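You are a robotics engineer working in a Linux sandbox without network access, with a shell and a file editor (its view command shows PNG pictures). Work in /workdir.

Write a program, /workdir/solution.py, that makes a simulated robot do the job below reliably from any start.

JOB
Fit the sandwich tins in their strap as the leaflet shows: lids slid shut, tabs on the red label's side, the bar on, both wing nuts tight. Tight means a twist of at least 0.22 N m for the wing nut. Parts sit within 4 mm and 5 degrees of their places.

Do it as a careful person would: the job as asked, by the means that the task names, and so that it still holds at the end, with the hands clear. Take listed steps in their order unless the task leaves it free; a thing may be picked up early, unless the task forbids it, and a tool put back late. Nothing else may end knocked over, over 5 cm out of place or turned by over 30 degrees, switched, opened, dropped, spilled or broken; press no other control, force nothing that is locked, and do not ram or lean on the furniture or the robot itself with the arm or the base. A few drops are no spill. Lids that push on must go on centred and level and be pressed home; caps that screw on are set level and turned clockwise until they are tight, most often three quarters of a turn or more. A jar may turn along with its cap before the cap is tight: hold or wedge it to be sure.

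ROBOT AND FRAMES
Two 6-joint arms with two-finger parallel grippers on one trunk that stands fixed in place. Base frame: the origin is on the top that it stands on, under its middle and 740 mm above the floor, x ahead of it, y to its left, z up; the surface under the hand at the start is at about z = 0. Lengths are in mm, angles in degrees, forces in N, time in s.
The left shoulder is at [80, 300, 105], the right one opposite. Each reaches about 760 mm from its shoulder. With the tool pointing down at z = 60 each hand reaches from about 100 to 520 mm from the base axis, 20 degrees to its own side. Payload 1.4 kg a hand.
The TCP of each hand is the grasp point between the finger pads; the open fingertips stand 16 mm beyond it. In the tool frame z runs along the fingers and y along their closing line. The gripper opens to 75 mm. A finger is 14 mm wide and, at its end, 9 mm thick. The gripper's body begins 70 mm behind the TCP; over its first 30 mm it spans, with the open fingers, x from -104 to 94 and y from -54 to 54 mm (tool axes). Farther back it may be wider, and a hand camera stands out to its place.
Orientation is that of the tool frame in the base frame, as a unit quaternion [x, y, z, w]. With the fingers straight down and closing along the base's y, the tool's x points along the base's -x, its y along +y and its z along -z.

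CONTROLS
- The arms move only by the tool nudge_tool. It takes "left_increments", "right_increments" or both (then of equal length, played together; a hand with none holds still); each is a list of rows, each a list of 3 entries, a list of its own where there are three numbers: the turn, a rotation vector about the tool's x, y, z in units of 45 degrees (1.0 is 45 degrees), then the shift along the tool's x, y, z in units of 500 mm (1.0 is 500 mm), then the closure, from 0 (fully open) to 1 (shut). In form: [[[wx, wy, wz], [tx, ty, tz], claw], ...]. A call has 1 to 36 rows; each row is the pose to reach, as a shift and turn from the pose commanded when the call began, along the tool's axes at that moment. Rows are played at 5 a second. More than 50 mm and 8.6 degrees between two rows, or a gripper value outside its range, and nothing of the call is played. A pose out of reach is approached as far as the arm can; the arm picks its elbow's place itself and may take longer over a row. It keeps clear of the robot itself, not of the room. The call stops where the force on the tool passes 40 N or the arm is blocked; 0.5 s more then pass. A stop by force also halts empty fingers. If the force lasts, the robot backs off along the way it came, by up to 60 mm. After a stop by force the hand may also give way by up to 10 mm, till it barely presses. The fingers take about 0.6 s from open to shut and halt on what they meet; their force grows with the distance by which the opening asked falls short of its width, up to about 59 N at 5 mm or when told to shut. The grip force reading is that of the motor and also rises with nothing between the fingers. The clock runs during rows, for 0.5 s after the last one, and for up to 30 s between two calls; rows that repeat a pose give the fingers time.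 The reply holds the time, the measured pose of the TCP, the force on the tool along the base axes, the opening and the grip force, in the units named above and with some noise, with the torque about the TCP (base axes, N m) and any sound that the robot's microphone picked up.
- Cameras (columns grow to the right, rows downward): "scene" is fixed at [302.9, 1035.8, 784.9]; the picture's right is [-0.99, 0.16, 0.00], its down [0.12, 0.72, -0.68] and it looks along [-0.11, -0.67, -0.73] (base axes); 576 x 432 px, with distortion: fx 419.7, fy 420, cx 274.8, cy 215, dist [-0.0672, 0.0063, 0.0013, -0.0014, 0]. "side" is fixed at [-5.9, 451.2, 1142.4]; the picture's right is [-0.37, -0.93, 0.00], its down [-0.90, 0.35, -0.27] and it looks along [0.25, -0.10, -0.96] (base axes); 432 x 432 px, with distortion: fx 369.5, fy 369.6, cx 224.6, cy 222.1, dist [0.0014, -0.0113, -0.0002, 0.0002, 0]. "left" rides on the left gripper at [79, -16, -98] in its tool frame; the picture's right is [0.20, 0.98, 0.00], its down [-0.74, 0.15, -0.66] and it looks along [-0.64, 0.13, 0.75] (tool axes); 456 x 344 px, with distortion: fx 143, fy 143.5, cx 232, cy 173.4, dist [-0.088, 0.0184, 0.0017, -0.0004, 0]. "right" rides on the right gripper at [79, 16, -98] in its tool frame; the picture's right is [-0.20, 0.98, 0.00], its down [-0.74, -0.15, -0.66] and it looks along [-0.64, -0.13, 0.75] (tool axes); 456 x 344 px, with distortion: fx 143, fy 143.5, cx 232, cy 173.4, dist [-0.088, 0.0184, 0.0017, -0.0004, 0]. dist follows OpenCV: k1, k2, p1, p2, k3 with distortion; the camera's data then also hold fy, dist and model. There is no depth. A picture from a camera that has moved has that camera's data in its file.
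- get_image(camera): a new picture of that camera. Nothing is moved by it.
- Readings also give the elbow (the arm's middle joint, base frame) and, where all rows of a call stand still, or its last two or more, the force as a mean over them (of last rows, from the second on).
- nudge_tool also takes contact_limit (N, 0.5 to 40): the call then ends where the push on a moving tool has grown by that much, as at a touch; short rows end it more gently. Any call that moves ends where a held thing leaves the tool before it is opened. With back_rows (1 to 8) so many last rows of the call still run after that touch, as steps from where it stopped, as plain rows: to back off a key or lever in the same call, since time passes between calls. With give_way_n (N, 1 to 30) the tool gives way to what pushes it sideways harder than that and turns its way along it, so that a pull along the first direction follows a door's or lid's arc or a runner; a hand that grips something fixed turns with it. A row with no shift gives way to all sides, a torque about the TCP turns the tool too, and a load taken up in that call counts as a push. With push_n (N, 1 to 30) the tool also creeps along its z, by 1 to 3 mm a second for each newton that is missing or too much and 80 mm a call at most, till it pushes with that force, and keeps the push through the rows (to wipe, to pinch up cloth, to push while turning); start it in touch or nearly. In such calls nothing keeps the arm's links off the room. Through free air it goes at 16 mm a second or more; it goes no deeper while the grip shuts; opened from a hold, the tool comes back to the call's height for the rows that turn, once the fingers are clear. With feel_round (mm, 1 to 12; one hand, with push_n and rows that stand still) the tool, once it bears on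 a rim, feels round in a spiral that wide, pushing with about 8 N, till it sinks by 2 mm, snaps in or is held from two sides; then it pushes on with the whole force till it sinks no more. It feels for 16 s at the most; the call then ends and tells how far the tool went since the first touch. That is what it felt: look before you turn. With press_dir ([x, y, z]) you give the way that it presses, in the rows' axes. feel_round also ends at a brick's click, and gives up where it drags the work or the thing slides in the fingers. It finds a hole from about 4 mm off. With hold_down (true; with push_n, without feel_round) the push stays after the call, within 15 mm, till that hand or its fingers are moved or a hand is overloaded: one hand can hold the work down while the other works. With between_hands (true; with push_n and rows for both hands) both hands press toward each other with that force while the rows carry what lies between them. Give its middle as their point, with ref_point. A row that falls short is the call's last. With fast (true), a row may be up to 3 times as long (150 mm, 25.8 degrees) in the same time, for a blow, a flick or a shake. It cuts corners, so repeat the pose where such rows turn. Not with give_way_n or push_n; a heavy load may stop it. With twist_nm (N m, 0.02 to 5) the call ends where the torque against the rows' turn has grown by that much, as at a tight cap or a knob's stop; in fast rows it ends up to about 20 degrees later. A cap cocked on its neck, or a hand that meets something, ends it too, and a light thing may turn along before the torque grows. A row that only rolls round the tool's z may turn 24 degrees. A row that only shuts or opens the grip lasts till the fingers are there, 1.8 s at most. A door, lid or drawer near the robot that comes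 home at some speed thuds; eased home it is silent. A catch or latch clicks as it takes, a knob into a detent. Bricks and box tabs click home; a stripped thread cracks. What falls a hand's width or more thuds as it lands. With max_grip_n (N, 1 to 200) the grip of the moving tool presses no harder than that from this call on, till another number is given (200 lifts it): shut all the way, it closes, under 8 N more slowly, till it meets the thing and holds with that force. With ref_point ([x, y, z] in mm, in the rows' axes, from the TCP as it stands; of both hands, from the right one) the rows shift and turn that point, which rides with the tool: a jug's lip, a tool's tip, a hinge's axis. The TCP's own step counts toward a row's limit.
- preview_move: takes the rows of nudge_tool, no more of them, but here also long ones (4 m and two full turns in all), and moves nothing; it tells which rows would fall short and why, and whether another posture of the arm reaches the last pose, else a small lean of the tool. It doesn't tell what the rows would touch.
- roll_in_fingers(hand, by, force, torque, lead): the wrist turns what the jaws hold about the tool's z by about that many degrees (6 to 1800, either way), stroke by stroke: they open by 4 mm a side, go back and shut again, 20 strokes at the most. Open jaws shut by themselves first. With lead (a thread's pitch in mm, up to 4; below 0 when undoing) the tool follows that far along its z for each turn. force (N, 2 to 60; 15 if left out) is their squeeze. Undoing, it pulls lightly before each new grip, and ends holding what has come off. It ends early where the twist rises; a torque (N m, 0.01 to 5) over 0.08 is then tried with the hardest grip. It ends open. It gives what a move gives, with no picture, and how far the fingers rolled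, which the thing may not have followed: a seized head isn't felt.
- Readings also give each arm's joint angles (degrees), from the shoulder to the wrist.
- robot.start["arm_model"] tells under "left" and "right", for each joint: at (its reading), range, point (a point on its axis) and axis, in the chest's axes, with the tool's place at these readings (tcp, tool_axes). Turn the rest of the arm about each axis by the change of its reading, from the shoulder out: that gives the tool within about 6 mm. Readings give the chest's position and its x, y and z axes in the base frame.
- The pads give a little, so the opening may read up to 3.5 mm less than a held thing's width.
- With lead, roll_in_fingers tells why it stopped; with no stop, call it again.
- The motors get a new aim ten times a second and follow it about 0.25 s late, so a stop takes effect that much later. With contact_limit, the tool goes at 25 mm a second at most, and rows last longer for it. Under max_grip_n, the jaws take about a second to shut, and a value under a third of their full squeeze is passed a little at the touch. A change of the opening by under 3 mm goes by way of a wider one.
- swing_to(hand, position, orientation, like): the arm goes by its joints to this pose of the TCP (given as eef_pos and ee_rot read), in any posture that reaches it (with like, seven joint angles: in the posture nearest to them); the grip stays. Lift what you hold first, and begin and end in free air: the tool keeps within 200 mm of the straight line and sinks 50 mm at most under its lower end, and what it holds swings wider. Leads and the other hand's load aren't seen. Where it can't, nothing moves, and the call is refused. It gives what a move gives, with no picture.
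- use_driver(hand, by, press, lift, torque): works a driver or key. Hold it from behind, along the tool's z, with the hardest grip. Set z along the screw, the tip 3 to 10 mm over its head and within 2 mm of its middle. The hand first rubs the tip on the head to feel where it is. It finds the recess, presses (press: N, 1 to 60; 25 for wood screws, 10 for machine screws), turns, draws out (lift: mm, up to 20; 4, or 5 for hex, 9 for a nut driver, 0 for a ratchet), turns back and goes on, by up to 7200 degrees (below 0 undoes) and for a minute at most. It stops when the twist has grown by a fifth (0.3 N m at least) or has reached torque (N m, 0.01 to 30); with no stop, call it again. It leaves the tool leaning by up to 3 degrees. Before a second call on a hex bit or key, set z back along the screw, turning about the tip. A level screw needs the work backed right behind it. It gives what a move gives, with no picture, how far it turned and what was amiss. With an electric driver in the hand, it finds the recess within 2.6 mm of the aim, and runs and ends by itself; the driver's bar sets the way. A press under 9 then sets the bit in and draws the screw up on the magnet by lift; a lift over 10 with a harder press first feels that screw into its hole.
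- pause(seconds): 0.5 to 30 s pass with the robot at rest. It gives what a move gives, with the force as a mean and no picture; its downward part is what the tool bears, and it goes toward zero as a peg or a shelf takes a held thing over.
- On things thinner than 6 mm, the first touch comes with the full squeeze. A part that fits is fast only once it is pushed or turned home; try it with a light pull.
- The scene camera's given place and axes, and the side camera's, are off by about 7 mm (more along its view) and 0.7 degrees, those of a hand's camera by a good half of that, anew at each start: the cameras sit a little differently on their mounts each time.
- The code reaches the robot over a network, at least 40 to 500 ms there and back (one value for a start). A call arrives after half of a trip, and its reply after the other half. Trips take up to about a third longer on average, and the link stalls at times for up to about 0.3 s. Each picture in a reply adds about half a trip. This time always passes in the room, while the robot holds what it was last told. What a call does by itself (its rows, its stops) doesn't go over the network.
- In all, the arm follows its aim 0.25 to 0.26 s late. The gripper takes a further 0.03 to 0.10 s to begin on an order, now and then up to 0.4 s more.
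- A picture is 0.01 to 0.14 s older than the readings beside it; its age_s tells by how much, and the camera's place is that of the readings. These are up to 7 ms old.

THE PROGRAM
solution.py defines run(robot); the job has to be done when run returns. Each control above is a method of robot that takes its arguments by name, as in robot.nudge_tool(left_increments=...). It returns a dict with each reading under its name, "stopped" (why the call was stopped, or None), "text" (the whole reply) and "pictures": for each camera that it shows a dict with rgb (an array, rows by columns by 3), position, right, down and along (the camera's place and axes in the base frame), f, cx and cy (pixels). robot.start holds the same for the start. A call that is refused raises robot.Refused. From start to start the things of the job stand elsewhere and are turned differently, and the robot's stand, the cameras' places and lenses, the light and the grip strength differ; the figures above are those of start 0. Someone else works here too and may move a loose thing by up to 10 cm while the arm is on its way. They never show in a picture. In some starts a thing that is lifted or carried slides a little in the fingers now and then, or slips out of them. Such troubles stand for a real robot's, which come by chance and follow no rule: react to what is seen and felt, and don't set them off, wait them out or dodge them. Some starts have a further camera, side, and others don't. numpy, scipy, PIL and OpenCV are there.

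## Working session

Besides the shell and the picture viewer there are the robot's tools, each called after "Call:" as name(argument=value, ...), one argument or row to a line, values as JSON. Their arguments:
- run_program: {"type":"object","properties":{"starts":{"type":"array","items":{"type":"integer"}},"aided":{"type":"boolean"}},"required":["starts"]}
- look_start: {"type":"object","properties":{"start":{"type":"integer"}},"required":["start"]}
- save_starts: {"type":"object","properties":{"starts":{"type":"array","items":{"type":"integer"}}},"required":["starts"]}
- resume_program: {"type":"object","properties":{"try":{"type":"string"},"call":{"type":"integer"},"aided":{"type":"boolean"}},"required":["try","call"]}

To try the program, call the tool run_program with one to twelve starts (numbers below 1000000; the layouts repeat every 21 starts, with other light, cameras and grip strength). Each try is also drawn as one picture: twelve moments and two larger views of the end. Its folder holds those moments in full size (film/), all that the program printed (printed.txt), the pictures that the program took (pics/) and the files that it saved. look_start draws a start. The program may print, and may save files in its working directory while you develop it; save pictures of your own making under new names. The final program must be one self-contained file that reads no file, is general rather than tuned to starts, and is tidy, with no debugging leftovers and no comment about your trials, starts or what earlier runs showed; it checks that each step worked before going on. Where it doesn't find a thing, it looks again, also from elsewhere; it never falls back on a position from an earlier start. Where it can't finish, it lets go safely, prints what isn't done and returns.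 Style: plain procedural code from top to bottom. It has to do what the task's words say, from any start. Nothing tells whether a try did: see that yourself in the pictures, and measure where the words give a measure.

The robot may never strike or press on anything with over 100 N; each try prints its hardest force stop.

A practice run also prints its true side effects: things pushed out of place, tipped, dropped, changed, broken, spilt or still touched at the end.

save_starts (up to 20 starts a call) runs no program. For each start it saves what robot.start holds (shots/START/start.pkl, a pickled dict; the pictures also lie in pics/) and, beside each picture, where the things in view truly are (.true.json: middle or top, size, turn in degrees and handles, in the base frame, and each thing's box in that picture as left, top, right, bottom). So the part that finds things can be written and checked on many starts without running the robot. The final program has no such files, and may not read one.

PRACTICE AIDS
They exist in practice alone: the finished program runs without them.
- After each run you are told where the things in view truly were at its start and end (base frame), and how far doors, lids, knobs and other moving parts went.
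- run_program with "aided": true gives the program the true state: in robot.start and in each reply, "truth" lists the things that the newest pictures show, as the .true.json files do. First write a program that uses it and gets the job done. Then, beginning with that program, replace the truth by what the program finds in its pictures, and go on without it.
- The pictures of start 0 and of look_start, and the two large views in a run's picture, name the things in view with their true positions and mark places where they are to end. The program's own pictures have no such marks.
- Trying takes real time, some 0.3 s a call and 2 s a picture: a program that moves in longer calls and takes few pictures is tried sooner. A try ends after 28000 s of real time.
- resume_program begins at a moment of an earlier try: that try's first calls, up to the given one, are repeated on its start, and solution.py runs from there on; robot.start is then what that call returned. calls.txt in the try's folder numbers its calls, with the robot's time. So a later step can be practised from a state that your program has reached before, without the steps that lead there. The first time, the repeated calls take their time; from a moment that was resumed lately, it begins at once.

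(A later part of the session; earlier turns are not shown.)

```bash
cd /workdir; python3 -c "
import cv2,numpy as np
ims=[cv2.imread(f'shots/{i}/pics/000_scene.png') for i in range(21)]
print([i.shape for i in ims])
ims=[cv2.resize(i,(576,432)) for i in ims]
for k in range(2):
    sub=ims[k*12:(k+1)*12]
    while len(sub)<12: sub.append(np.zeros_like(ims[0]))
    cv2.imwrite(f'view/scenes{k}.png',np.vstack([np.hstack(sub[r*3:(r+1)*3]) for r in range(4)]))
"; python3 -c "
import json,pickle,numpy as np,os
for i in range(21):
    seen={}
    s=pickle.load(open(f'shots/{i}/start.pkl','rb'))
    for c in ['scene','side','left','right']:
        try: d=json.load(open(f'shots/{i}/pics/000_{c}.true.json'))['things']
        except Exception as e: print('no',c); continue
        for t in d:
            t=dict(t); t.pop('box',None)
            seen[json.dumps(t)]=t
    print('---',i,list(s['pictures']),s['pictures']['scene']['position'],s['pictures'].get('side',{}).get('position'), s['pictures']['left']['f'],s['pictures']['left']['rgb'].shape, s['left_eef_pos'])
    by={}
    for t in seen.values(): by.setdefault(t['name'],[]).append(t)
    for n,l in by.items(): print('  ',n,l[0]['size'],[(int(t['centre'][0]),int(t['centre'][1]),int(t['yaw'])) for t in l])
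"
```

```text
[(432, 576, 3), (432, 576, 3), (432, 576, 3), (432, 576, 3), (432, 576, 3), (432, 576, 3), (432, 576, 3), (432, 576, 3), (432, 576, 3), (432, 576, 3), (432, 576, 3), (432, 576, 3), (432, 576, 3), (432, 576, 3), (432, 576, 3), (432, 576, 3), (432, 576, 3), (432, 576, 3), (432, 576, 3), (432, 576, 3), (432, 576, 3)]
--- 0 ['scene', 'right', 'left', 'side'] [ 302.9 1035.8  784.9] [  -5.9  451.2 1142.4] 143.0 (344, 456, 3) [396.9, 297.5, 134.9]
   tin strap [384.0, 106.0, 77.0] [(315, 256, -84)]
   sandwich tin [56.0, 100.0, 48.0] [(217, 550, -91), (259, 664, -88), (374, 536, -79), (428, 678, -72)]
   sliding lid [61.0, 103.0, 25.0] [(263, 6, -95), (259, -138, -100), (412, 3, -88), (457, -115, -83)]
   locking bar [384.0, 22.0, 8.0] [(433, 278, -90)]
   wing nut [35.0, 15.0, 21.0] [(171, 406, -79), (191, 194, -88)]
   bar rest [236.0, 50.0, 14.0] [(433, 278, -90)]
   tin strap leaflet [420.0, 193.0, 265.0] [(586, 267, -87)]
--- 1 ['scene', 'right', 'left', 'side'] [ 247.7 1380.8  841.4] [-179.6  147.  1469.6] 143.0 (344, 456, 3) [398.9, 297.6, 127.9]
   tin strap [384.0, 106.0, 77.0] [(312, 268, -90)]
   sandwich tin [56.0, 100.0, 48.0] [(277, 539, -92), (176, 666, -104), (440, 543, -81), (332, 682, -94)]
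   sliding lid [61.0, 103.0, 25.0] [(229, 12, -89), (248, -133, -56), (372, -5, -83), (416, -110, -79)]
   locking bar [384.0, 22.0, 8.0] [(440, 276, -95)]
   wing nut [35.0, 15.0, 21.0] [(125, 403, -87), (161, 198, -34)]
   bar rest [236.0, 50.0, 14.0] [(440, 276, -95)]
   tin strap leaflet [420.0, 193.0, 265.0] [(605, 258, -85)]
--- 2 ['scene', 'right', 'left', 'side'] [-631.3 -581.9  950.3] [  73.2  199.2 1564.9] 143.0 (344, 456, 3) [398.6, 297.4, 131.6]
   tin strap [384.0, 106.0, 77.0] [(313, 270, -90)]
   sandwich tin [56.0, 100.0, 48.0] [(264, 535, -73), (160, 652, -99), (415, 523, -91), (457, 652, -78)]
   sliding lid [61.0, 103.0, 25.0] [(224, -5, -93), (172, -108, -97), (381, 4, -95), (473, -100, -120)]
   locking bar [384.0, 22.0, 8.0] [(441, 275, -95)]
   wing nut [35.0, 15.0, 21.0] [(119, 85, -59)]
   bar rest [236.0, 50.0, 14.0] [(441, 275, -95)]
   tin strap leaflet [420.0, 193.0, 265.0] [(608, 264, -91)]
--- 3 ['scene', 'right', 'left', 'side'] [-239.2  766.8  845.8] [ -60.1 -490.7  846. ] 143.0 (344, 456, 3) [399.2, 297.3, 124.9]
   tin strap [384.0, 106.0, 77.0] [(317, 259, -95)]
   sandwich tin [56.0, 100.0, 48.0] [(280, 541, -93), (249, 632, -108), (484, 516, -119), (442, 647, -112)]
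   sliding lid [61.0, 103.0, 25.0] [(221, -7, -96), (218, -121, -64), (375, -7, -95), (352, -146, -83)]
   locking bar [384.0, 22.0, 8.0] [(430, 253, -88)]
   wing nut [35.0, 15.0, 21.0] [(212, 385, -131), (90, 119, -34)]
   bar rest [236.0, 50.0, 14.0] [(430, 253, -88)]
   tin strap leaflet [420.0, 193.0, 265.0] [(576, 170, -91)]
--- 4 ['scene', 'right', 'left', 'side'] [-194.8 -481.6  718.6] [-146.1  177.9 1453.6] 143.0 (344, 456, 3) [398.3, 297.5, 132.4]
   tin strap [384.0, 106.0, 77.0] [(319, 258, -95)]
   sandwich tin [56.0, 100.0, 48.0] [(270, 542, -69), (221, 665, -109), (409, 531, -90), (363, 643, -106)]
   sliding lid [61.0, 103.0, 25.0] [(232, -4, -90), (223, -113, -105), (403, 6, -83), (354, -141, -98)]
   locking bar [384.0, 22.0, 8.0] [(433, 270, -90)]
   wing nut [35.0, 15.0, 21.0] [(158, 415, -77), (145, 134, -46)]
   bar rest [236.0, 50.0, 14.0] [(433, 270, -90)]
   tin strap leaflet [420.0, 193.0, 265.0] [(600, 297, -84)]
--- 5 ['scene', 'right', 'left', 'side'] [ 244.4 1027.2  821.7] [  24.1  175.4 1215.2] 143.0 (344, 456, 3) [396.5, 297.6, 118.6]
   tin strap [384.0, 106.0, 77.0] [(306, 274, -87)]
   sandwich tin [56.0, 100.0, 48.0] [(222, 545, -92), (146, 650, -78), (384, 530, -92), (458, 665, -85)]
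   sliding lid [61.0, 103.0, 25.0] [(267, 2, -102), (268, -146, -59), (413, 10, -91), (464, -119, -99)]
   locking bar [384.0, 22.0, 8.0] [(432, 292, -87)]
   wing nut [35.0, 15.0, 21.0] [(112, 401, -79), (183, 148, -43)]
   bar rest [236.0, 50.0, 14.0] [(432, 292, -87)]
   tin strap leaflet [420.0, 193.0, 265.0] [(601, 288, -83)]
--- 6 ['scene', 'right', 'left', 'side'] [-297.9 1142.8  991.5] [-175.6   44.3 1459.7] 143.0 (344, 456, 3) [398.2, 297.7, 131.7]
   tin strap [384.0, 106.0, 77.0] [(315, 288, -84)]
   sandwich tin [56.0, 100.0, 48.0] [(285, 545, -92), (249, 657, -70), (419, 553, -89), (384, 677, -97)]
   sliding lid [61.0, 103.0, 25.0] [(189, -1, -100), (212, -123, -82), (374, -3, -92), (443, -99, -66)]
   locking bar [384.0, 22.0, 8.0] [(438, 249, -92)]
   wing nut [35.0, 15.0, 21.0] [(118, 455, -129), (115, 157, -50)]
   bar rest [236.0, 50.0, 14.0] [(438, 249, -92)]
   tin strap leaflet [420.0, 193.0, 265.0] [(588, 339, -92)]
--- 7 ['scene', 'right', 'left', 'side'] [-456.  1154.9 1529.1] [  68.4   49.1 1547.1] 143.0 (344, 456, 3) [398.9, 296.9, 122.9]
   tin strap [384.0, 106.0, 77.0] [(308, 270, -90)]
   sandwich tin [56.0, 100.0, 48.0] [(266, 551, -97), (200, 642, -106), (437, 554, -87), (421, 682, -97)]
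   sliding lid [61.0, 103.0, 25.0] [(207, -4, -82), (189, -114, -55), (358, 15, -83), (315, -117, -91)]
   locking bar [384.0, 22.0, 8.0] [(427, 272, -90)]
   wing nut [35.0, 15.0, 21.0] [(171, 424, -78), (218, 167, -33)]
   bar rest [236.0, 50.0, 14.0] [(427, 272, -90)]
   tin strap leaflet [420.0, 193.0, 265.0] [(588, 286, -85)]
--- 8 ['scene', 'right', 'left', 'side'] [  50.  -820.1 1061.9] [ -65.8  158.3 1133.5] 143.0 (344, 456, 3) [398.7, 297.7, 132.0]
   tin strap [384.0, 106.0, 77.0] [(335, 278, -90)]
   sandwich tin [56.0, 100.0, 48.0] [(265, 528, -91), (279, 644, -73), (396, 540, -87), (477, 642, -72)]
   sliding lid [61.0, 103.0, 25.0] [(209, -9, -85), (230, -137, -66), (495, 6, -96), (388, -136, -77)]
   locking bar [384.0, 22.0, 8.0] [(450, 282, -92)]
   wing nut [35.0, 15.0, 21.0] [(192, 385, -140), (167, 61, -57)]
   bar rest [236.0, 50.0, 14.0] [(450, 282, -92)]
   tin strap leaflet [420.0, 193.0, 265.0] [(603, 295, -93)]
--- 9 ['scene', 'right', 'left', 'side'] [-380.8  996.6 1586.6] [   7.4  346.5 1126.1] 143.0 (344, 456, 3) [399.5, 297.4, 108.9]
   tin strap [384.0, 106.0, 77.0] [(332, 288, -92)]
   sandwich tin [56.0, 100.0, 48.0] [(243, 543, -94), (272, 678, -86), (391, 545, -75), (471, 631, -88)]
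   sliding lid [61.0, 103.0, 25.0] [(186, 12, -92), (206, -123, -91), (327, 25, -89), (371, -137, -83)]
   locking bar [384.0, 22.0, 8.0] [(444, 267, -90)]
   wing nut [35.0, 15.0, 21.0] [(202, 334, -90), (203, 109, -76)]
   bar rest [236.0, 50.0, 14.0] [(444, 267, -90)]
   tin strap leaflet [420.0, 193.0, 265.0] [(585, 262, -91)]
--- 10 ['scene', 'right', 'left', 'side'] [-233.8  647.2  914.6] [-112.5  153.9 1474.2] 143.0 (344, 456, 3) [398.1, 297.7, 135.9]
   tin strap [384.0, 106.0, 77.0] [(299, 281, -91)]
   sandwich tin [56.0, 100.0, 48.0] [(217, 545, -90), (265, 656, -100), (348, 523, -94), (476, 631, -92)]
   sliding lid [61.0, 103.0, 25.0] [(179, -2, -90), (180, -123, -84), (411, 0, -84), (385, -137, -85)]
   locking bar [384.0, 22.0, 8.0] [(420, 260, -87)]
   wing nut [35.0, 15.0, 21.0] [(158, 386, -117), (173, 186, -79)]
   bar rest [236.0, 50.0, 14.0] [(420, 260, -87)]
   tin strap leaflet [420.0, 193.0, 265.0] [(583, 359, -87)]
--- 11 ['scene', 'right', 'left', 'side'] [-141.7 -233.7  887.2] [ 230.5  379.  1147.5] 143.0 (344, 456, 3) [399.0, 297.0, 130.4]
   tin strap [384.0, 106.0, 77.0] [(416, 211, -134)]
   sandwich tin [56.0, 100.0, 48.0] [(486, 482, -137), (567, 571, -122), (665, 318, -143), (781, 335, -115)]
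   sliding lid [61.0, 103.0, 25.0] [(149, 59, -130), (99, -60, -140), (262, -38, -142), (371, -146, -112)]
   locking bar [384.0, 22.0, 8.0] [(494, 104, -127)]
   wing nut [35.0, 15.0, 21.0] [(414, 360, -140), (207, 316, -106)]
   bar rest [236.0, 50.0, 14.0] [(494, 104, -127)]
   tin strap leaflet [420.0, 193.0, 265.0] [(660, 17, -140)]
--- 12 ['scene', 'right', 'left', 'side'] [-327.7 1468.1 1308.8] [ 114.9 1198.8  418.8] 143.0 (344, 456, 3) [397.0, 299.0, 136.3]
   tin strap [384.0, 106.0, 77.0] [(326, 253, -91)]
   sandwich tin [56.0, 100.0, 48.0] [(204, 546, -96), (163, 656, -77), (391, 551, -93), (490, 631, -96)]
   sliding lid [61.0, 103.0, 25.0] [(215, -2, -94), (220, -103, -80), (379, 4, -84), (506, -99, -87)]
   locking bar [384.0, 22.0, 8.0] [(425, 266, -88)]
   wing nut [35.0, 15.0, 21.0] [(120, 416, -97), (136, 97, -104)]
   bar rest [236.0, 50.0, 14.0] [(425, 266, -88)]
   tin strap leaflet [420.0, 193.0, 265.0] [(601, 286, -98)]
--- 13 ['scene', 'right', 'left', 'side'] [ 882.8 1290.   870.6] [ 330.6  456.1 1164.9] 143.0 (344, 456, 3) [171.4, 534.5, 131.2]
   tin strap [384.0, 106.0, 77.0] [(401, 202, -135)]
   sandwich tin [56.0, 100.0, 48.0] [(581, 394, -145), (525, 545, -146), (726, 261, -137), (708, 465, -154)]
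   sliding lid [61.0, 103.0, 25.0] [(177, 45, -136), (125, -46, -117), (284, -82, -134), (235, -185, -142)]
   locking bar [384.0, 22.0, 8.0] [(481, 124, -133)]
   wing nut [35.0, 15.0, 21.0] [(484, 430, 174), (241, 253, -78)]
   tin strap leaflet [420.0, 193.0, 265.0] [(620, -29, -141)]
--- 14 ['scene', 'right', 'left', 'side'] [-774.7 -936.  1104.7] [-160.6  287.3 1138. ] 143.0 (344, 456, 3) [397.9, 297.3, 136.4]
   tin strap [384.0, 106.0, 77.0] [(311, 257, -94)]
   sandwich tin [56.0, 100.0, 48.0] [(202, 524, -89), (206, 663, -116), (376, 526, -92), (432, 668, -62)]
   sliding lid [61.0, 103.0, 25.0] [(229, 9, -97), (261, -144, -95), (368, 0, -87), (450, -132, -64)]
   locking bar [384.0, 22.0, 8.0] [(428, 283, -87)]
   wing nut [35.0, 15.0, 21.0] [(176, 392, -83), (134, 205, -44)]
   bar rest [236.0, 50.0, 14.0] [(428, 283, -87)]
   tin strap leaflet [420.0, 193.0, 265.0] [(594, 311, -86)]
--- 15 ['scene', 'right', 'left', 'side'] [1035.   371.1  859.7] [ 216.9  299.3 1114. ] 143.0 (344, 456, 3) [398.6, 297.2, 131.7]
   tin strap [384.0, 106.0, 77.0] [(435, 190, -136)]
   sandwich tin [56.0, 100.0, 48.0] [(554, 423, -121), (652, 480, -144), (690, 261, -137), (787, 341, -123)]
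   sliding lid [61.0, 103.0, 25.0] [(188, 26, -144), (116, -43, -141), (328, -80, -137), (191, -177, -128)]
   locking bar [384.0, 22.0, 8.0] [(496, 93, -141)]
   wing nut [35.0, 15.0, 21.0] [(328, 381, -158), (192, 142, -119)]
   bar rest [236.0, 50.0, 14.0] [(496, 93, -141)]
   tin strap leaflet [420.0, 193.0, 265.0] [(576, -93, -137)]
--- 16 ['scene', 'right', 'left', 'side'] [-528.6 1108.3 1484.5] [-227.8  -11.2 1450.9] 143.0 (344, 456, 3) [398.6, 297.3, 131.7]
   tin strap [384.0, 106.0, 77.0] [(315, 262, -86)]
   sandwich tin [56.0, 100.0, 48.0] [(196, 535, -97), (214, 647, -121), (423, 514, -85), (526, 617, -51)]
   sliding lid [61.0, 103.0, 25.0] [(223, 0, -78), (163, -107, -105), (379, 3, -75), (360, -138, -112)]
   locking bar [384.0, 22.0, 8.0] [(440, 275, -99)]
   wing nut [35.0, 15.0, 21.0] [(181, 437, -87), (140, 103, -37)]
   bar rest [236.0, 50.0, 14.0] [(440, 275, -99)]
   tin strap leaflet [420.0, 193.0, 265.0] [(618, 310, -92)]
--- 17 ['scene', 'right', 'left', 'side'] [-784.5 -884.  1051.1] [ 130.4  -55.4 1516.9] 143.0 (344, 456, 3) [398.7, 297.0, 129.0]
   tin strap [384.0, 106.0, 77.0] [(307, 272, -94)]
   sandwich tin [56.0, 100.0, 48.0] [(245, 546, -98), (268, 656, -106), (369, 529, -90), (536, 624, -113)]
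   sliding lid [61.0, 103.0, 25.0] [(214, 4, -101), (237, -129, -79), (458, -6, -84), (484, -104, -92)]
   locking bar [384.0, 22.0, 8.0] [(422, 250, -89)]
   wing nut [35.0, 15.0, 21.0] [(160, 492, -104), (87, 137, -58)]
   bar rest [236.0, 50.0, 14.0] [(422, 250, -89)]
   tin strap leaflet [420.0, 193.0, 265.0] [(581, 292, -88)]
--- 18 ['scene', 'right', 'left', 'side'] [-219.1 -380.8  796.5] [ 249.3  358.4 1157.9] 143.0 (344, 456, 3) [398.9, 297.9, 123.5]
   tin strap [384.0, 106.0, 77.0] [(328, 287, -93)]
   sandwich tin [56.0, 100.0, 48.0] [(198, 541, -76), (260, 654, -98), (390, 548, -103), (522, 578, -51)]
   sliding lid [61.0, 103.0, 25.0] [(259, 8, -96), (211, -125, -50), (471, -7, -85), (456, -104, -78)]
   locking bar [384.0, 22.0, 8.0] [(439, 255, -90)]
   wing nut [35.0, 15.0, 21.0] [(185, 404, -99), (106, 182, -98)]
   bar rest [236.0, 50.0, 14.0] [(439, 255, -90)]
   tin strap leaflet [420.0, 193.0, 265.0] [(602, 271, -86)]
--- 19 ['scene', 'right', 'left', 'side'] [ 456.5 -746.9 1114.4] [-123.    88.2 1476.7] 143.0 (344, 456, 3) [399.0, 297.5, 129.5]
   tin strap [384.0, 106.0, 77.0] [(293, 263, -91)]
   sandwich tin [56.0, 100.0, 48.0] [(212, 542, -88), (218, 675, -116), (344, 534, -69), (384, 649, -59)]
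   sliding lid [61.0, 103.0, 25.0] [(233, 1, -102), (212, -135, -88), (475, 8, -92), (494, -105, -93)]
   locking bar [384.0, 22.0, 8.0] [(404, 270, -93)]
   wing nut [35.0, 15.0, 21.0] [(173, 453, -120), (146, 209, -65)]
   bar rest [236.0, 50.0, 14.0] [(404, 270, -93)]
   tin strap leaflet [420.0, 193.0, 265.0] [(581, 297, -92)]
--- 20 ['scene', 'right', 'left', 'side'] [-381.4 1120.3  950.3] [ 220.2  114.8 1184.7] 143.0 (344, 456, 3) [399.5, 297.1, 118.3]
   tin strap [384.0, 106.0, 77.0] [(291, 279, -91)]
   sandwich tin [56.0, 100.0, 48.0] [(260, 537, -76), (242, 658, -88), (426, 542, -90), (389, 661, -60)]
   sliding lid [61.0, 103.0, 25.0] [(213, 5, -90), (222, -122, -120), (390, 21, -109), (416, -120, -78)]
   locking bar [384.0, 22.0, 8.0] [(403, 275, -97)]
   wing nut [35.0, 15.0, 21.0] [(182, 353, -133), (126, 101, -66)]
   bar rest [236.0, 50.0, 14.0] [(403, 275, -97)]
   tin strap leaflet [420.0, 193.0, 265.0] [(611, 356, -85)]
```

View /workdir/runs/003_start3/pics/000_scene.png

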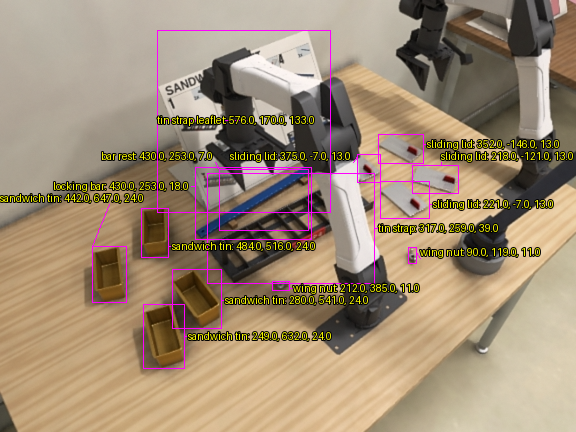

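View /workdir/view/scenes0.png

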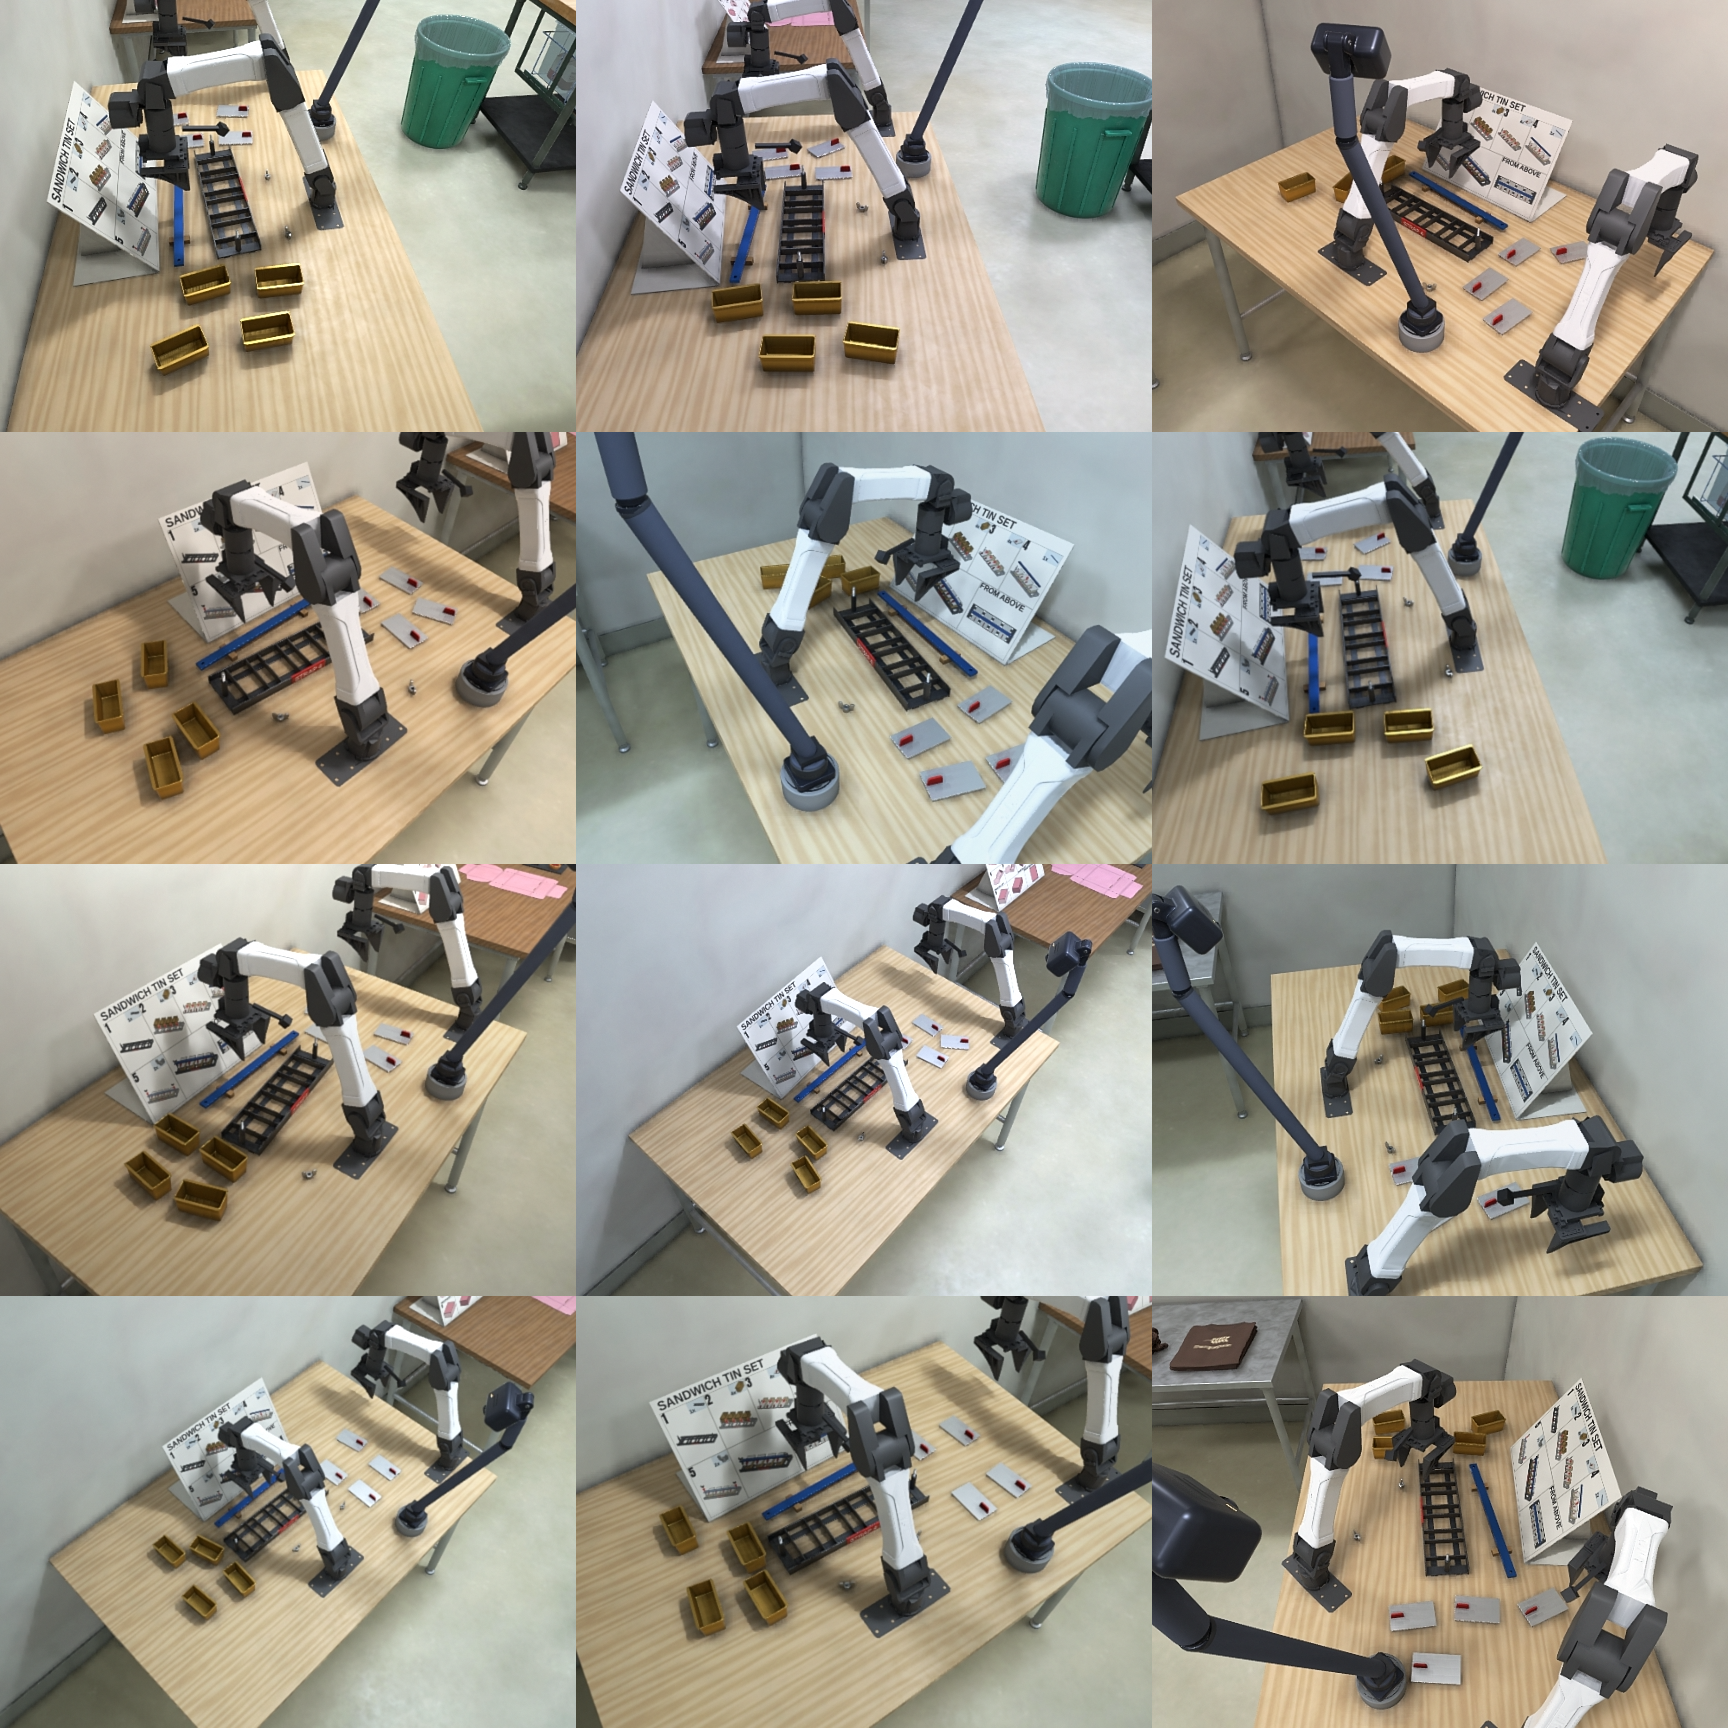

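View /workdir/view/scenes1.png

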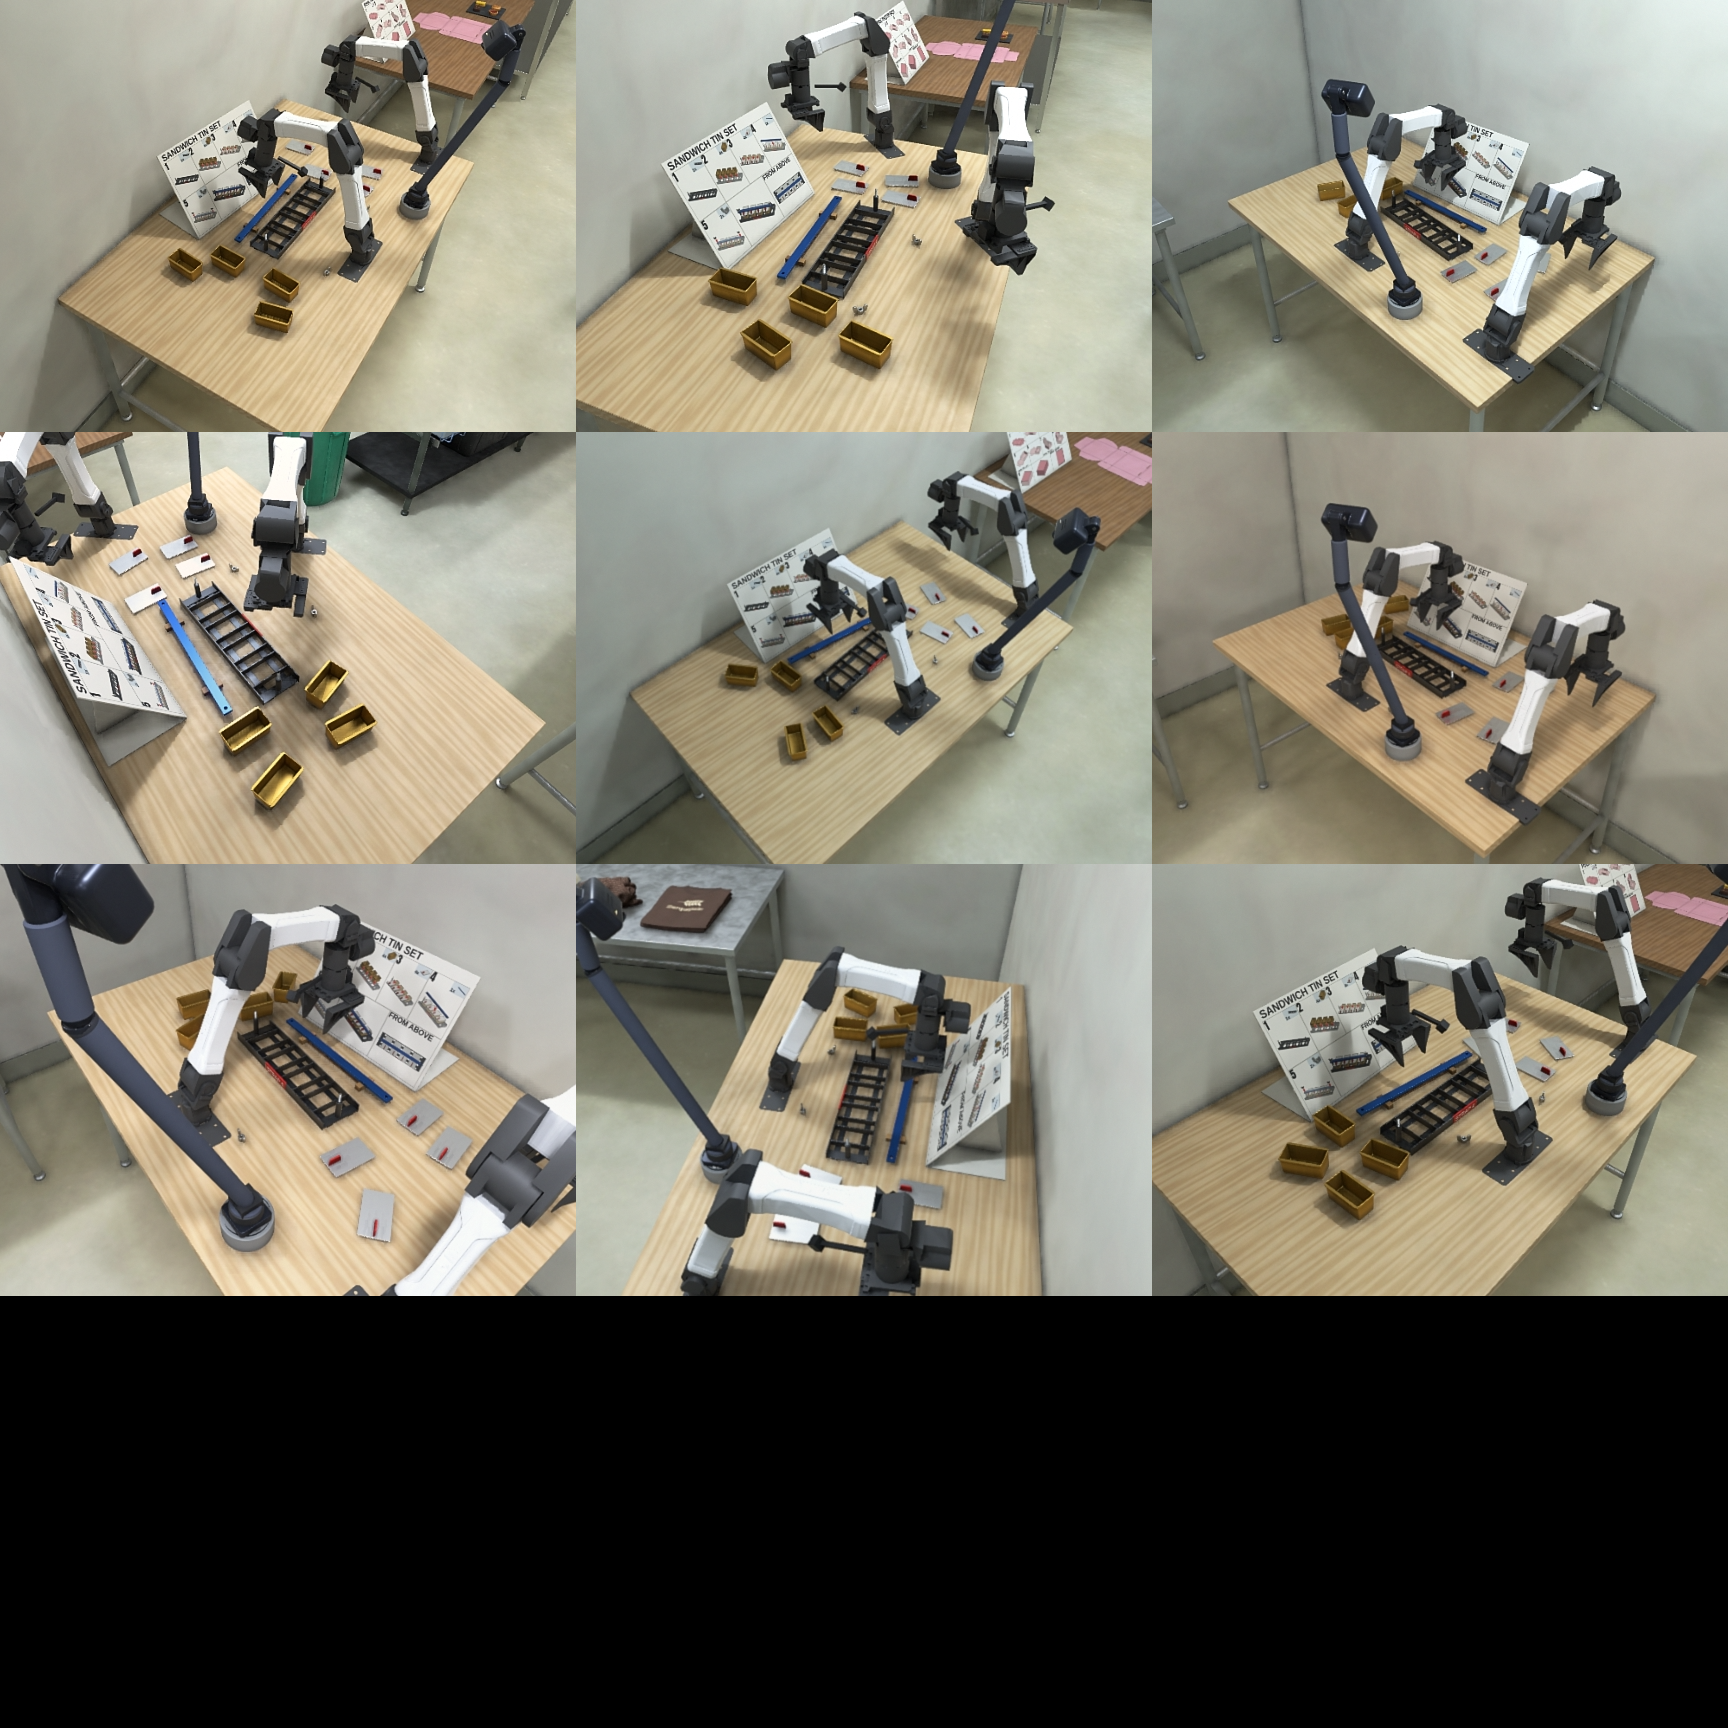

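```bash
mkdir -p /workdir/dev; cd /workdir/dev; cat > kin.py <<'EOF'
import numpy as np, pickle
from scipy.spatial.transform import Rotation as Rot
from scipy.optimize import least_squares
s=pickle.load(open('/workdir/shots/0/start.pkl','rb'))
def fk(hand,q):
    m=s['arm_model'][hand]
    R=np.array(m['tool_axes']).T; p=np.array(m['tcp'],float)
    for i in range(6,-1,-1):
        a=np.array(m['axis'][i]); 
        if np.linalg.norm(a)<.5: continue
        r=Rot.from_rotvec(a/np.linalg.norm(a)*np.radians(q[i]-m['at'][i])).as_matrix()
        c=np.array(m['point'][i]); p=c+r@(p-c); R=r@R
    return p+np.array([0,0,105.]),R
def ik(hand,p,R):
    m=s['arm_model'][hand]; rg=np.array(m['range']); idx=[0,1,3,4,5,6]
    def f(x):
        q=np.zeros(7); q[idx]=x
        pp,RR=fk(hand,q)
        return np.r_[pp-p,200*Rot.from_matrix(RR@R.T).as_rotvec()]
    r=least_squares(f,np.array(m['at'])[idx],bounds=(rg[idx,0],rg[idx,1]))
    return r.x,np.linalg.norm(r.fun)
if __name__=='__main__':
    D=np.diag([-1.,1,-1])
    for tilt in [-20,-10,0,10,20,30,40,50,60,70,80]:
        R=Rot.from_euler('y',-tilt,degrees=True).as_matrix()@D
        for z in [15,40,70,100,130,160,200,250]:
            ok=[r for r in range(40,800,20) if ik('left',np.array([60+r,300,z]),R)[1]<1]
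            print(tilt,z,(ok[0],ok[-1],len(ok)) if ok else None,end=' | ')
        print()
EOF
time python3 kin.py
```

```text
-20 15 (40, 360, 17) | -20 40 (40, 320, 15) | -20 70 (40, 300, 14) | -20 100 (40, 240, 11) | -20 130 None | -20 160 None | -20 200 None | -20 250 None | 
-10 15 (40, 400, 19) | -10 40 (40, 400, 19) | -10 70 (40, 360, 17) | -10 100 (40, 340, 16) | -10 130 (100, 280, 10) | -10 160 None | -10 200 None | -10 250 None | 
0 15 (40, 460, 22) | 0 40 (40, 440, 21) | 0 70 (40, 420, 20) | 0 100 (40, 400, 19) | 0 130 (80, 380, 16) | 0 160 (120, 320, 11) | 0 200 None | 0 250 None | 
10 15 (40, 500, 24) | 10 40 (40, 500, 24) | 10 70 (40, 480, 23) | 10 100 (40, 460, 22) | 10 130 (60, 440, 20) | 10 160 (100, 420, 17) | 10 200 (160, 340, 10) | 10 250 None | 
20 15 (40, 540, 26) | 20 40 (40, 540, 26) | 20 70 (40, 520, 25) | 20 100 (40, 520, 25) | 20 130 (60, 500, 23) | 20 160 (80, 480, 21) | 20 200 (120, 440, 17) | 20 250 (200, 340, 8) | 
30 15 (60, 600, 28) | 30 40 (40, 580, 28) | 30 70 (40, 580, 28) | 30 100 (40, 560, 27) | 30 130 (40, 540, 26) | 30 160 (60, 520, 24) | 30 200 (80, 500, 22) | 30 250 (140, 440, 16) | 
40 15 (120, 640, 27) | 40 40 (100, 620, 27) | 40 70 (80, 620, 28) | 40 100 (40, 600, 29) | 40 130 (40, 600, 29) | 40 160 (60, 580, 27) | 40 200 (60, 540, 25) | 40 250 (100, 500, 21) | 
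50 15 (100, 680, 28) | 50 40 (100, 660, 28) | 50 70 (100, 660, 29) | 50 100 (100, 660, 29) | 50 130 (60, 640, 30) | 50 160 (40, 620, 30) | 50 200 (40, 600, 29) | 50 250 (60, 560, 26) | 
60 15 (260, 700, 23) | 60 40 (180, 700, 27) | 60 70 (180, 700, 27) | 60 100 (160, 700, 28) | 60 130 (120, 680, 29) | 60 160 (100, 660, 29) | 60 200 (40, 640, 31) | 60 250 (40, 620, 30) | 
70 15 (320, 740, 22) | 70 40 (300, 740, 23) | 70 70 (220, 740, 27) | 70 100 (200, 720, 27) | 70 130 (140, 720, 29) | 70 160 (140, 700, 29) | 70 200 (120, 700, 30) | 70 250 (40, 660, 32) | 
80 15 (380, 760, 20) | 80 40 (340, 760, 22) | 80 70 (320, 760, 23) | 80 100 (280, 760, 25) | 80 130 (220, 740, 27) | 80 160 (200, 740, 28) | 80 200 (180, 720, 28) | 80 250 (120, 700, 30) | 
real	3m11.981s
user	3m10.914s
sys	0m0.159s
```

```bash
cd /workdir/dev; cat > xlib.py <<'EOF'
import numpy as np, pickle, cv2, time
from scipy.spatial.transform import Rotation as Rot, Slerp
DOWN=np.diag([-1.,1,-1])
G={}
LOG=[]
def rz(a): return Rot.from_euler('z',a,degrees=True).as_matrix()
def ry(a): return Rot.from_euler('y',a,degrees=True).as_matrix()
def rx(a): return Rot.from_euler('x',a,degrees=True).as_matrix()
def ori(yaw,tilt=0,roll=0): return rz(yaw)@ry(-tilt)@DOWN@rz(roll)
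def pose(h,r=None):
    r=r or G['r']; return np.array(r[h+'_eef_pos'],float),Rot.from_quat(r[h+'_ee_rot']).as_matrix()
def init(robot):
    G['robot']=robot; G['r']=robot.start
    for h in('left','right'): G[h]=list(pose(h))+[0.0]
    keep('start',robot.start)
def keep(tag,r):
    LOG.append((tag,dict(r),{h:[np.copy(x) for x in G[h]] for h in('left','right')}))
def dump():
    pickle.dump(LOG,open('log.pkl','wb'))
def move(h,p=None,R=None,grip=None,step=25,ang=6,hold=0,tag='move',**kw):
    p0,R0,g0=G[h]
    p=p0 if p is None else np.array(p,float); R=R0 if R is None else R; g=g0 if grip is None else grip
    rv=Rot.from_matrix(R0.T@R).as_rotvec(); d=R0.T@(p-p0)
    n=int(max(1,np.ceil(np.linalg.norm(d)/step),np.ceil(np.degrees(np.linalg.norm(rv))/ang)))
    if n+hold>36:
        move(h,(p0+p)/2,R0@Rot.from_rotvec(rv/2).as_matrix(),grip,step,ang,0,tag,**kw)
        return move(h,p,R,grip,step,ang,hold,tag,**kw)
    rows=[[list(np.degrees(rv)*k/n/45),list(d*k/n/500),float(g)] for k in list(range(1,n+1))+[n]*hold]
    r=G['robot'].nudge_tool(**{h+'_increments':rows},**kw)
    G['r']=r; G[h]=[p,R,g]
    pm,Rm=pose(h)
    print(tag,h,'cmd',p.round(1),'err',(pm-p).round(1),np.degrees(Rot.from_matrix(Rm@R.T).as_rotvec()).round(1),'F',r[h+'_wrist_force'],'T',r[h+'_wrist_torque'],'w',r[h+'_grip_width'],r[h+'_grasp_force'],'t',r['clock'],'stop',r['stopped'],list(r['pictures']))
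    keep(tag,r)
    return r
def snap(c,tag='pic'):
    r=G['robot'].get_image(camera=c)
    keep(tag,r); return r
EOF
cat > x1.py <<'EOF'
def run(robot):
    init(robot)
    print(robot.start.get('truth'))
    r=move('left'); print(r['text']); print(r.keys())
    r=snap('left'); print(r['text']); print(r.keys())
    move('left',[330,300,200],ori(0,30))
    move('left',[400,270,190],ori(0,60)); snap('left'); snap('scene')
    for y,z,x in [(400,190,500),(310,190,500),(220,190,500),(130,190,500),(140,110,450),(270,110,450),(400,110,450)]:
        move('left',[x,y,z],ori(np.degrees(np.arctan2(y-300,x-60)),50)); snap('left')
    move('left',[350,300,200],ori(0,30))
    move('left',[315,260,120],ori(0,0)); snap('left')
    move('left',[250,260,120],ori(0,0)); snap('left')
    move('left',[217,550,120],ori(0,0)); snap('left')
    move('left',[217,550,70],ori(0,0)); snap('left')
    move('left',[217,550,120],ori(0,0))
    move('left',[171,406,120],ori(0,0))
    move('left',[171,406,45],ori(20,0)); snap('left')
    move('left',[171,406,130],ori(20,0))
    move('left',[263,6,130],ori(-5,0))
    move('left',[263,6,50],ori(-5,0)); snap('left')
    move('left',[263,6,130],ori(-5,0))
    print(robot.preview_move(left_increments=[[[0,0,0],[-0.9,0,0],0]])['text'])
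    dump()
EOF
cat xlib.py x1.py > ../solution.py
```

```text
(no output)
```

Call:
run_program(
  starts=[0],
  aided=true,
)

```text
start 0: the program ran to its end; ended at 46 s after 39 calls; force stops 0; side effects: none; picture: runs/004_start0/film.png
truly, at the start (base frame, mm): tin strap middle [315.0, 256.0, 39.0], turned -84.0 degrees; sandwich tin middle [217.0, 550.0, 24.0], turned -91.0 degrees; sliding lid middle [263.0, 6.0, 13.0], turned -95.0 degrees; sandwich tin middle [259.0, 664.0, 24.0], turned -88.0 degrees; sliding lid middle [259.0, -138.0, 13.0], turned -100.0 degrees; sandwich tin middle [374.0, 536.0, 24.0], turned -79.0 degrees; sliding lid middle [412.0, 3.0, 13.0], turned -88.0 degrees; sandwich tin middle [428.0, 678.0, 24.0], turned -72.0 degrees; sliding lid middle [457.0, -115.0, 13.0], turned -83.0 degrees; locking bar middle [433.0, 278.0, 18.0], turned -90.0 degrees; wing nut middle [171.0, 406.0, 11.0], turned -79.0 degrees; wing nut middle [191.0, 194.0, 11.0], turned -88.0 degrees; bar rest middle [433.0, 278.0, 7.0], turned -90.0 degrees; tin strap leaflet middle [586.0, 267.0, 133.0], turned -87.0 degrees
truly, at the end (base frame, mm): tin strap middle [315.0, 256.0, 39.0], turned -84.0 degrees; sandwich tin middle [217.0, 550.0, 24.0], turned -91.0 degrees; sliding lid middle [263.0, 6.0, 13.0], turned -95.0 degrees; sandwich tin middle [259.0, 664.0, 24.0], turned -88.0 degrees; sliding lid middle [259.0, -138.0, 13.0], turned -100.0 degrees; sandwich tin middle [374.0, 536.0, 24.0], turned -79.0 degrees; sliding lid middle [412.0, 3.0, 13.0], turned -88.0 degrees; sandwich tin middle [428.0, 678.0, 24.0], turned -72.0 degrees; sliding lid middle [457.0, -115.0, 13.0], turned -83.0 degrees; locking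 bar middle [433.0, 278.0, 18.0], turned -90.0 degrees; wing nut middle [171.0, 406.0, 11.0], turned -79.0 degrees; wing nut middle [191.0, 194.0, 11.0], turned -88.0 degrees; bar rest middle [433.0, 278.0, 7.0], turned -90.0 degrees; tin strap leaflet middle [586.0, 267.0, 133.0], turned -87.0 degrees
.  -0.3] F [-2.0, 0.9, -1.9] T [0.01, -0.03, -0.04] w 74.9 0.0 t 11.7 stop None []
move left cmd [500. 130. 190.] err [-1.   0.  -1.9] [-0.1  0.2 -0.2] F [-2.1, 0.8, -0.6] T [0.02, 0.01, -0.03] w 74.9 0.0 t 13.7 stop None []
move left cmd [450. 140. 110.] err [-0.7  1.7 -2. ] [0.2 0.4 0.1] F [1.8, -0.9, 0.1] T [-0.02, 0.02, -0.01] w 74.9 0.3 t 15.6 stop None []
move left cmd [450. 270. 110.] err [1.3 0.  0.2] [ 0.2 -0.2  0.3] F [0.2, 0.7, 0.0] T [-0.03, 0.01, 0.04] w 74.9 0.0 t 17.9 stop None []
move left cmd [450. 400. 110.] err [-0.3 -1.3 -1.3] [0.1 0.1 0.1] F [-1.7, -0.5, -1.7] T [0.01, -0.04, 0.04] w 74.9 0.0 t 20.2 stop None []
move left cmd [350. 300. 200.] err [ 1.  -0.6  0.3] [-0.1 -0.2 -0.3] F [-1.1, 0.5, -1.5] T [0.02, -0.03, 0.01] w 74.9 0.0 t 22.8 stop None []
move left cmd [315. 260. 120.] err [-0.5  0.   1.8] [ 0.3 -0.5 -0.5] F [0.5, 0.9, 0.3] T [-0.01, -0.02, -0.02] w 74.9 0.0 t 24.5 stop None []
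move left cmd [250. 260. 120.] err [ 2.   1.2 -0.3] [ 0.1 -0.3 -0.2] F [1.0, -0.4, 0.8] T [0.03, -0.03, 0.0] w 74.9 0.0 t 26.2 stop None []
move left cmd [217. 550. 120.] err [-0.1  2.5  0.2] [0.2 0.2 0.2] F [-1.0, -1.1, -1.2] T [0.02, 0.01, 0.05] w 74.9 0.0 t 29.8 stop None []
move left cmd [217. 550.  70.] err [-0.8  1.1  2.2] [0.2 0.2 0.1] F [0.1, 0.9, 0.6] T [-0.04, 0.0, -0.01] w 74.9 0.1 t 31.3 stop None []
move left cmd [217. 550. 120.] err [0.1 0.8 0.5] [0.1 0.2 0. ] F [-0.9, -1.0, -0.7] T [0.03, -0.02, -0.03] w 74.9 0.1 t 32.8 stop None []
move left cmd [171. 406. 120.] err [0.5 1.5 0.9] [ 0.2 -0.1 -0.2] F [0.7, 0.9, 1.0] T [0.04, -0.01, -0.01] w 74.9 0.0 t 35.0 stop None []
move left cmd [171. 406.  45.] err [-0.9 -0.9  5.4] [ 0.1  0.1 -1.6] F [0.4, 0.0, -0.1] T [0.04, -0.01, -0.01] w 74.9 0.0 t 36.5 stop None []
move left cmd [171. 406. 130.] err [-0.1 -0.2  4.2] [ 0.2  0.  -1.4] F [-0.5, -0.2, -0.6] T [-0.01, -0.01, 0.0] w 74.9 0.0 t 38.5 stop None []
move left cmd [263.   6. 130.] err [-8.9 -1.   4.4] [ 0.   0.1 -1.2] F [-1.2, 1.9, -1.2] T [0.05, -0.05, -0.01] w 74.9 0.0 t 42.6 stop None []
move left cmd [263.   6.  50.] err [-9.2 -1.3  5.7] [-0.1  0.1 -1.1] F [0.7, -0.1, 1.3] T [0.01, 0.02, -0.01] w 74.9 0.0 t 44.2 stop None []
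move left cmd [263.   6. 130.] err [-8.3 -2.5  3.3] [-0.1  0.1 -1.3] F [-1.3, 0.6, -1.4] T [-0.02, -0.02, -0.03] w 74.9 0.1 t 46.1 stop None []
left hand would fall short: row 1 (row 1: joint 4 at its end (1 is at the shoulder); short by 401.0 mm and 0.0 degrees; no clear posture reaches the last pose from here)
```

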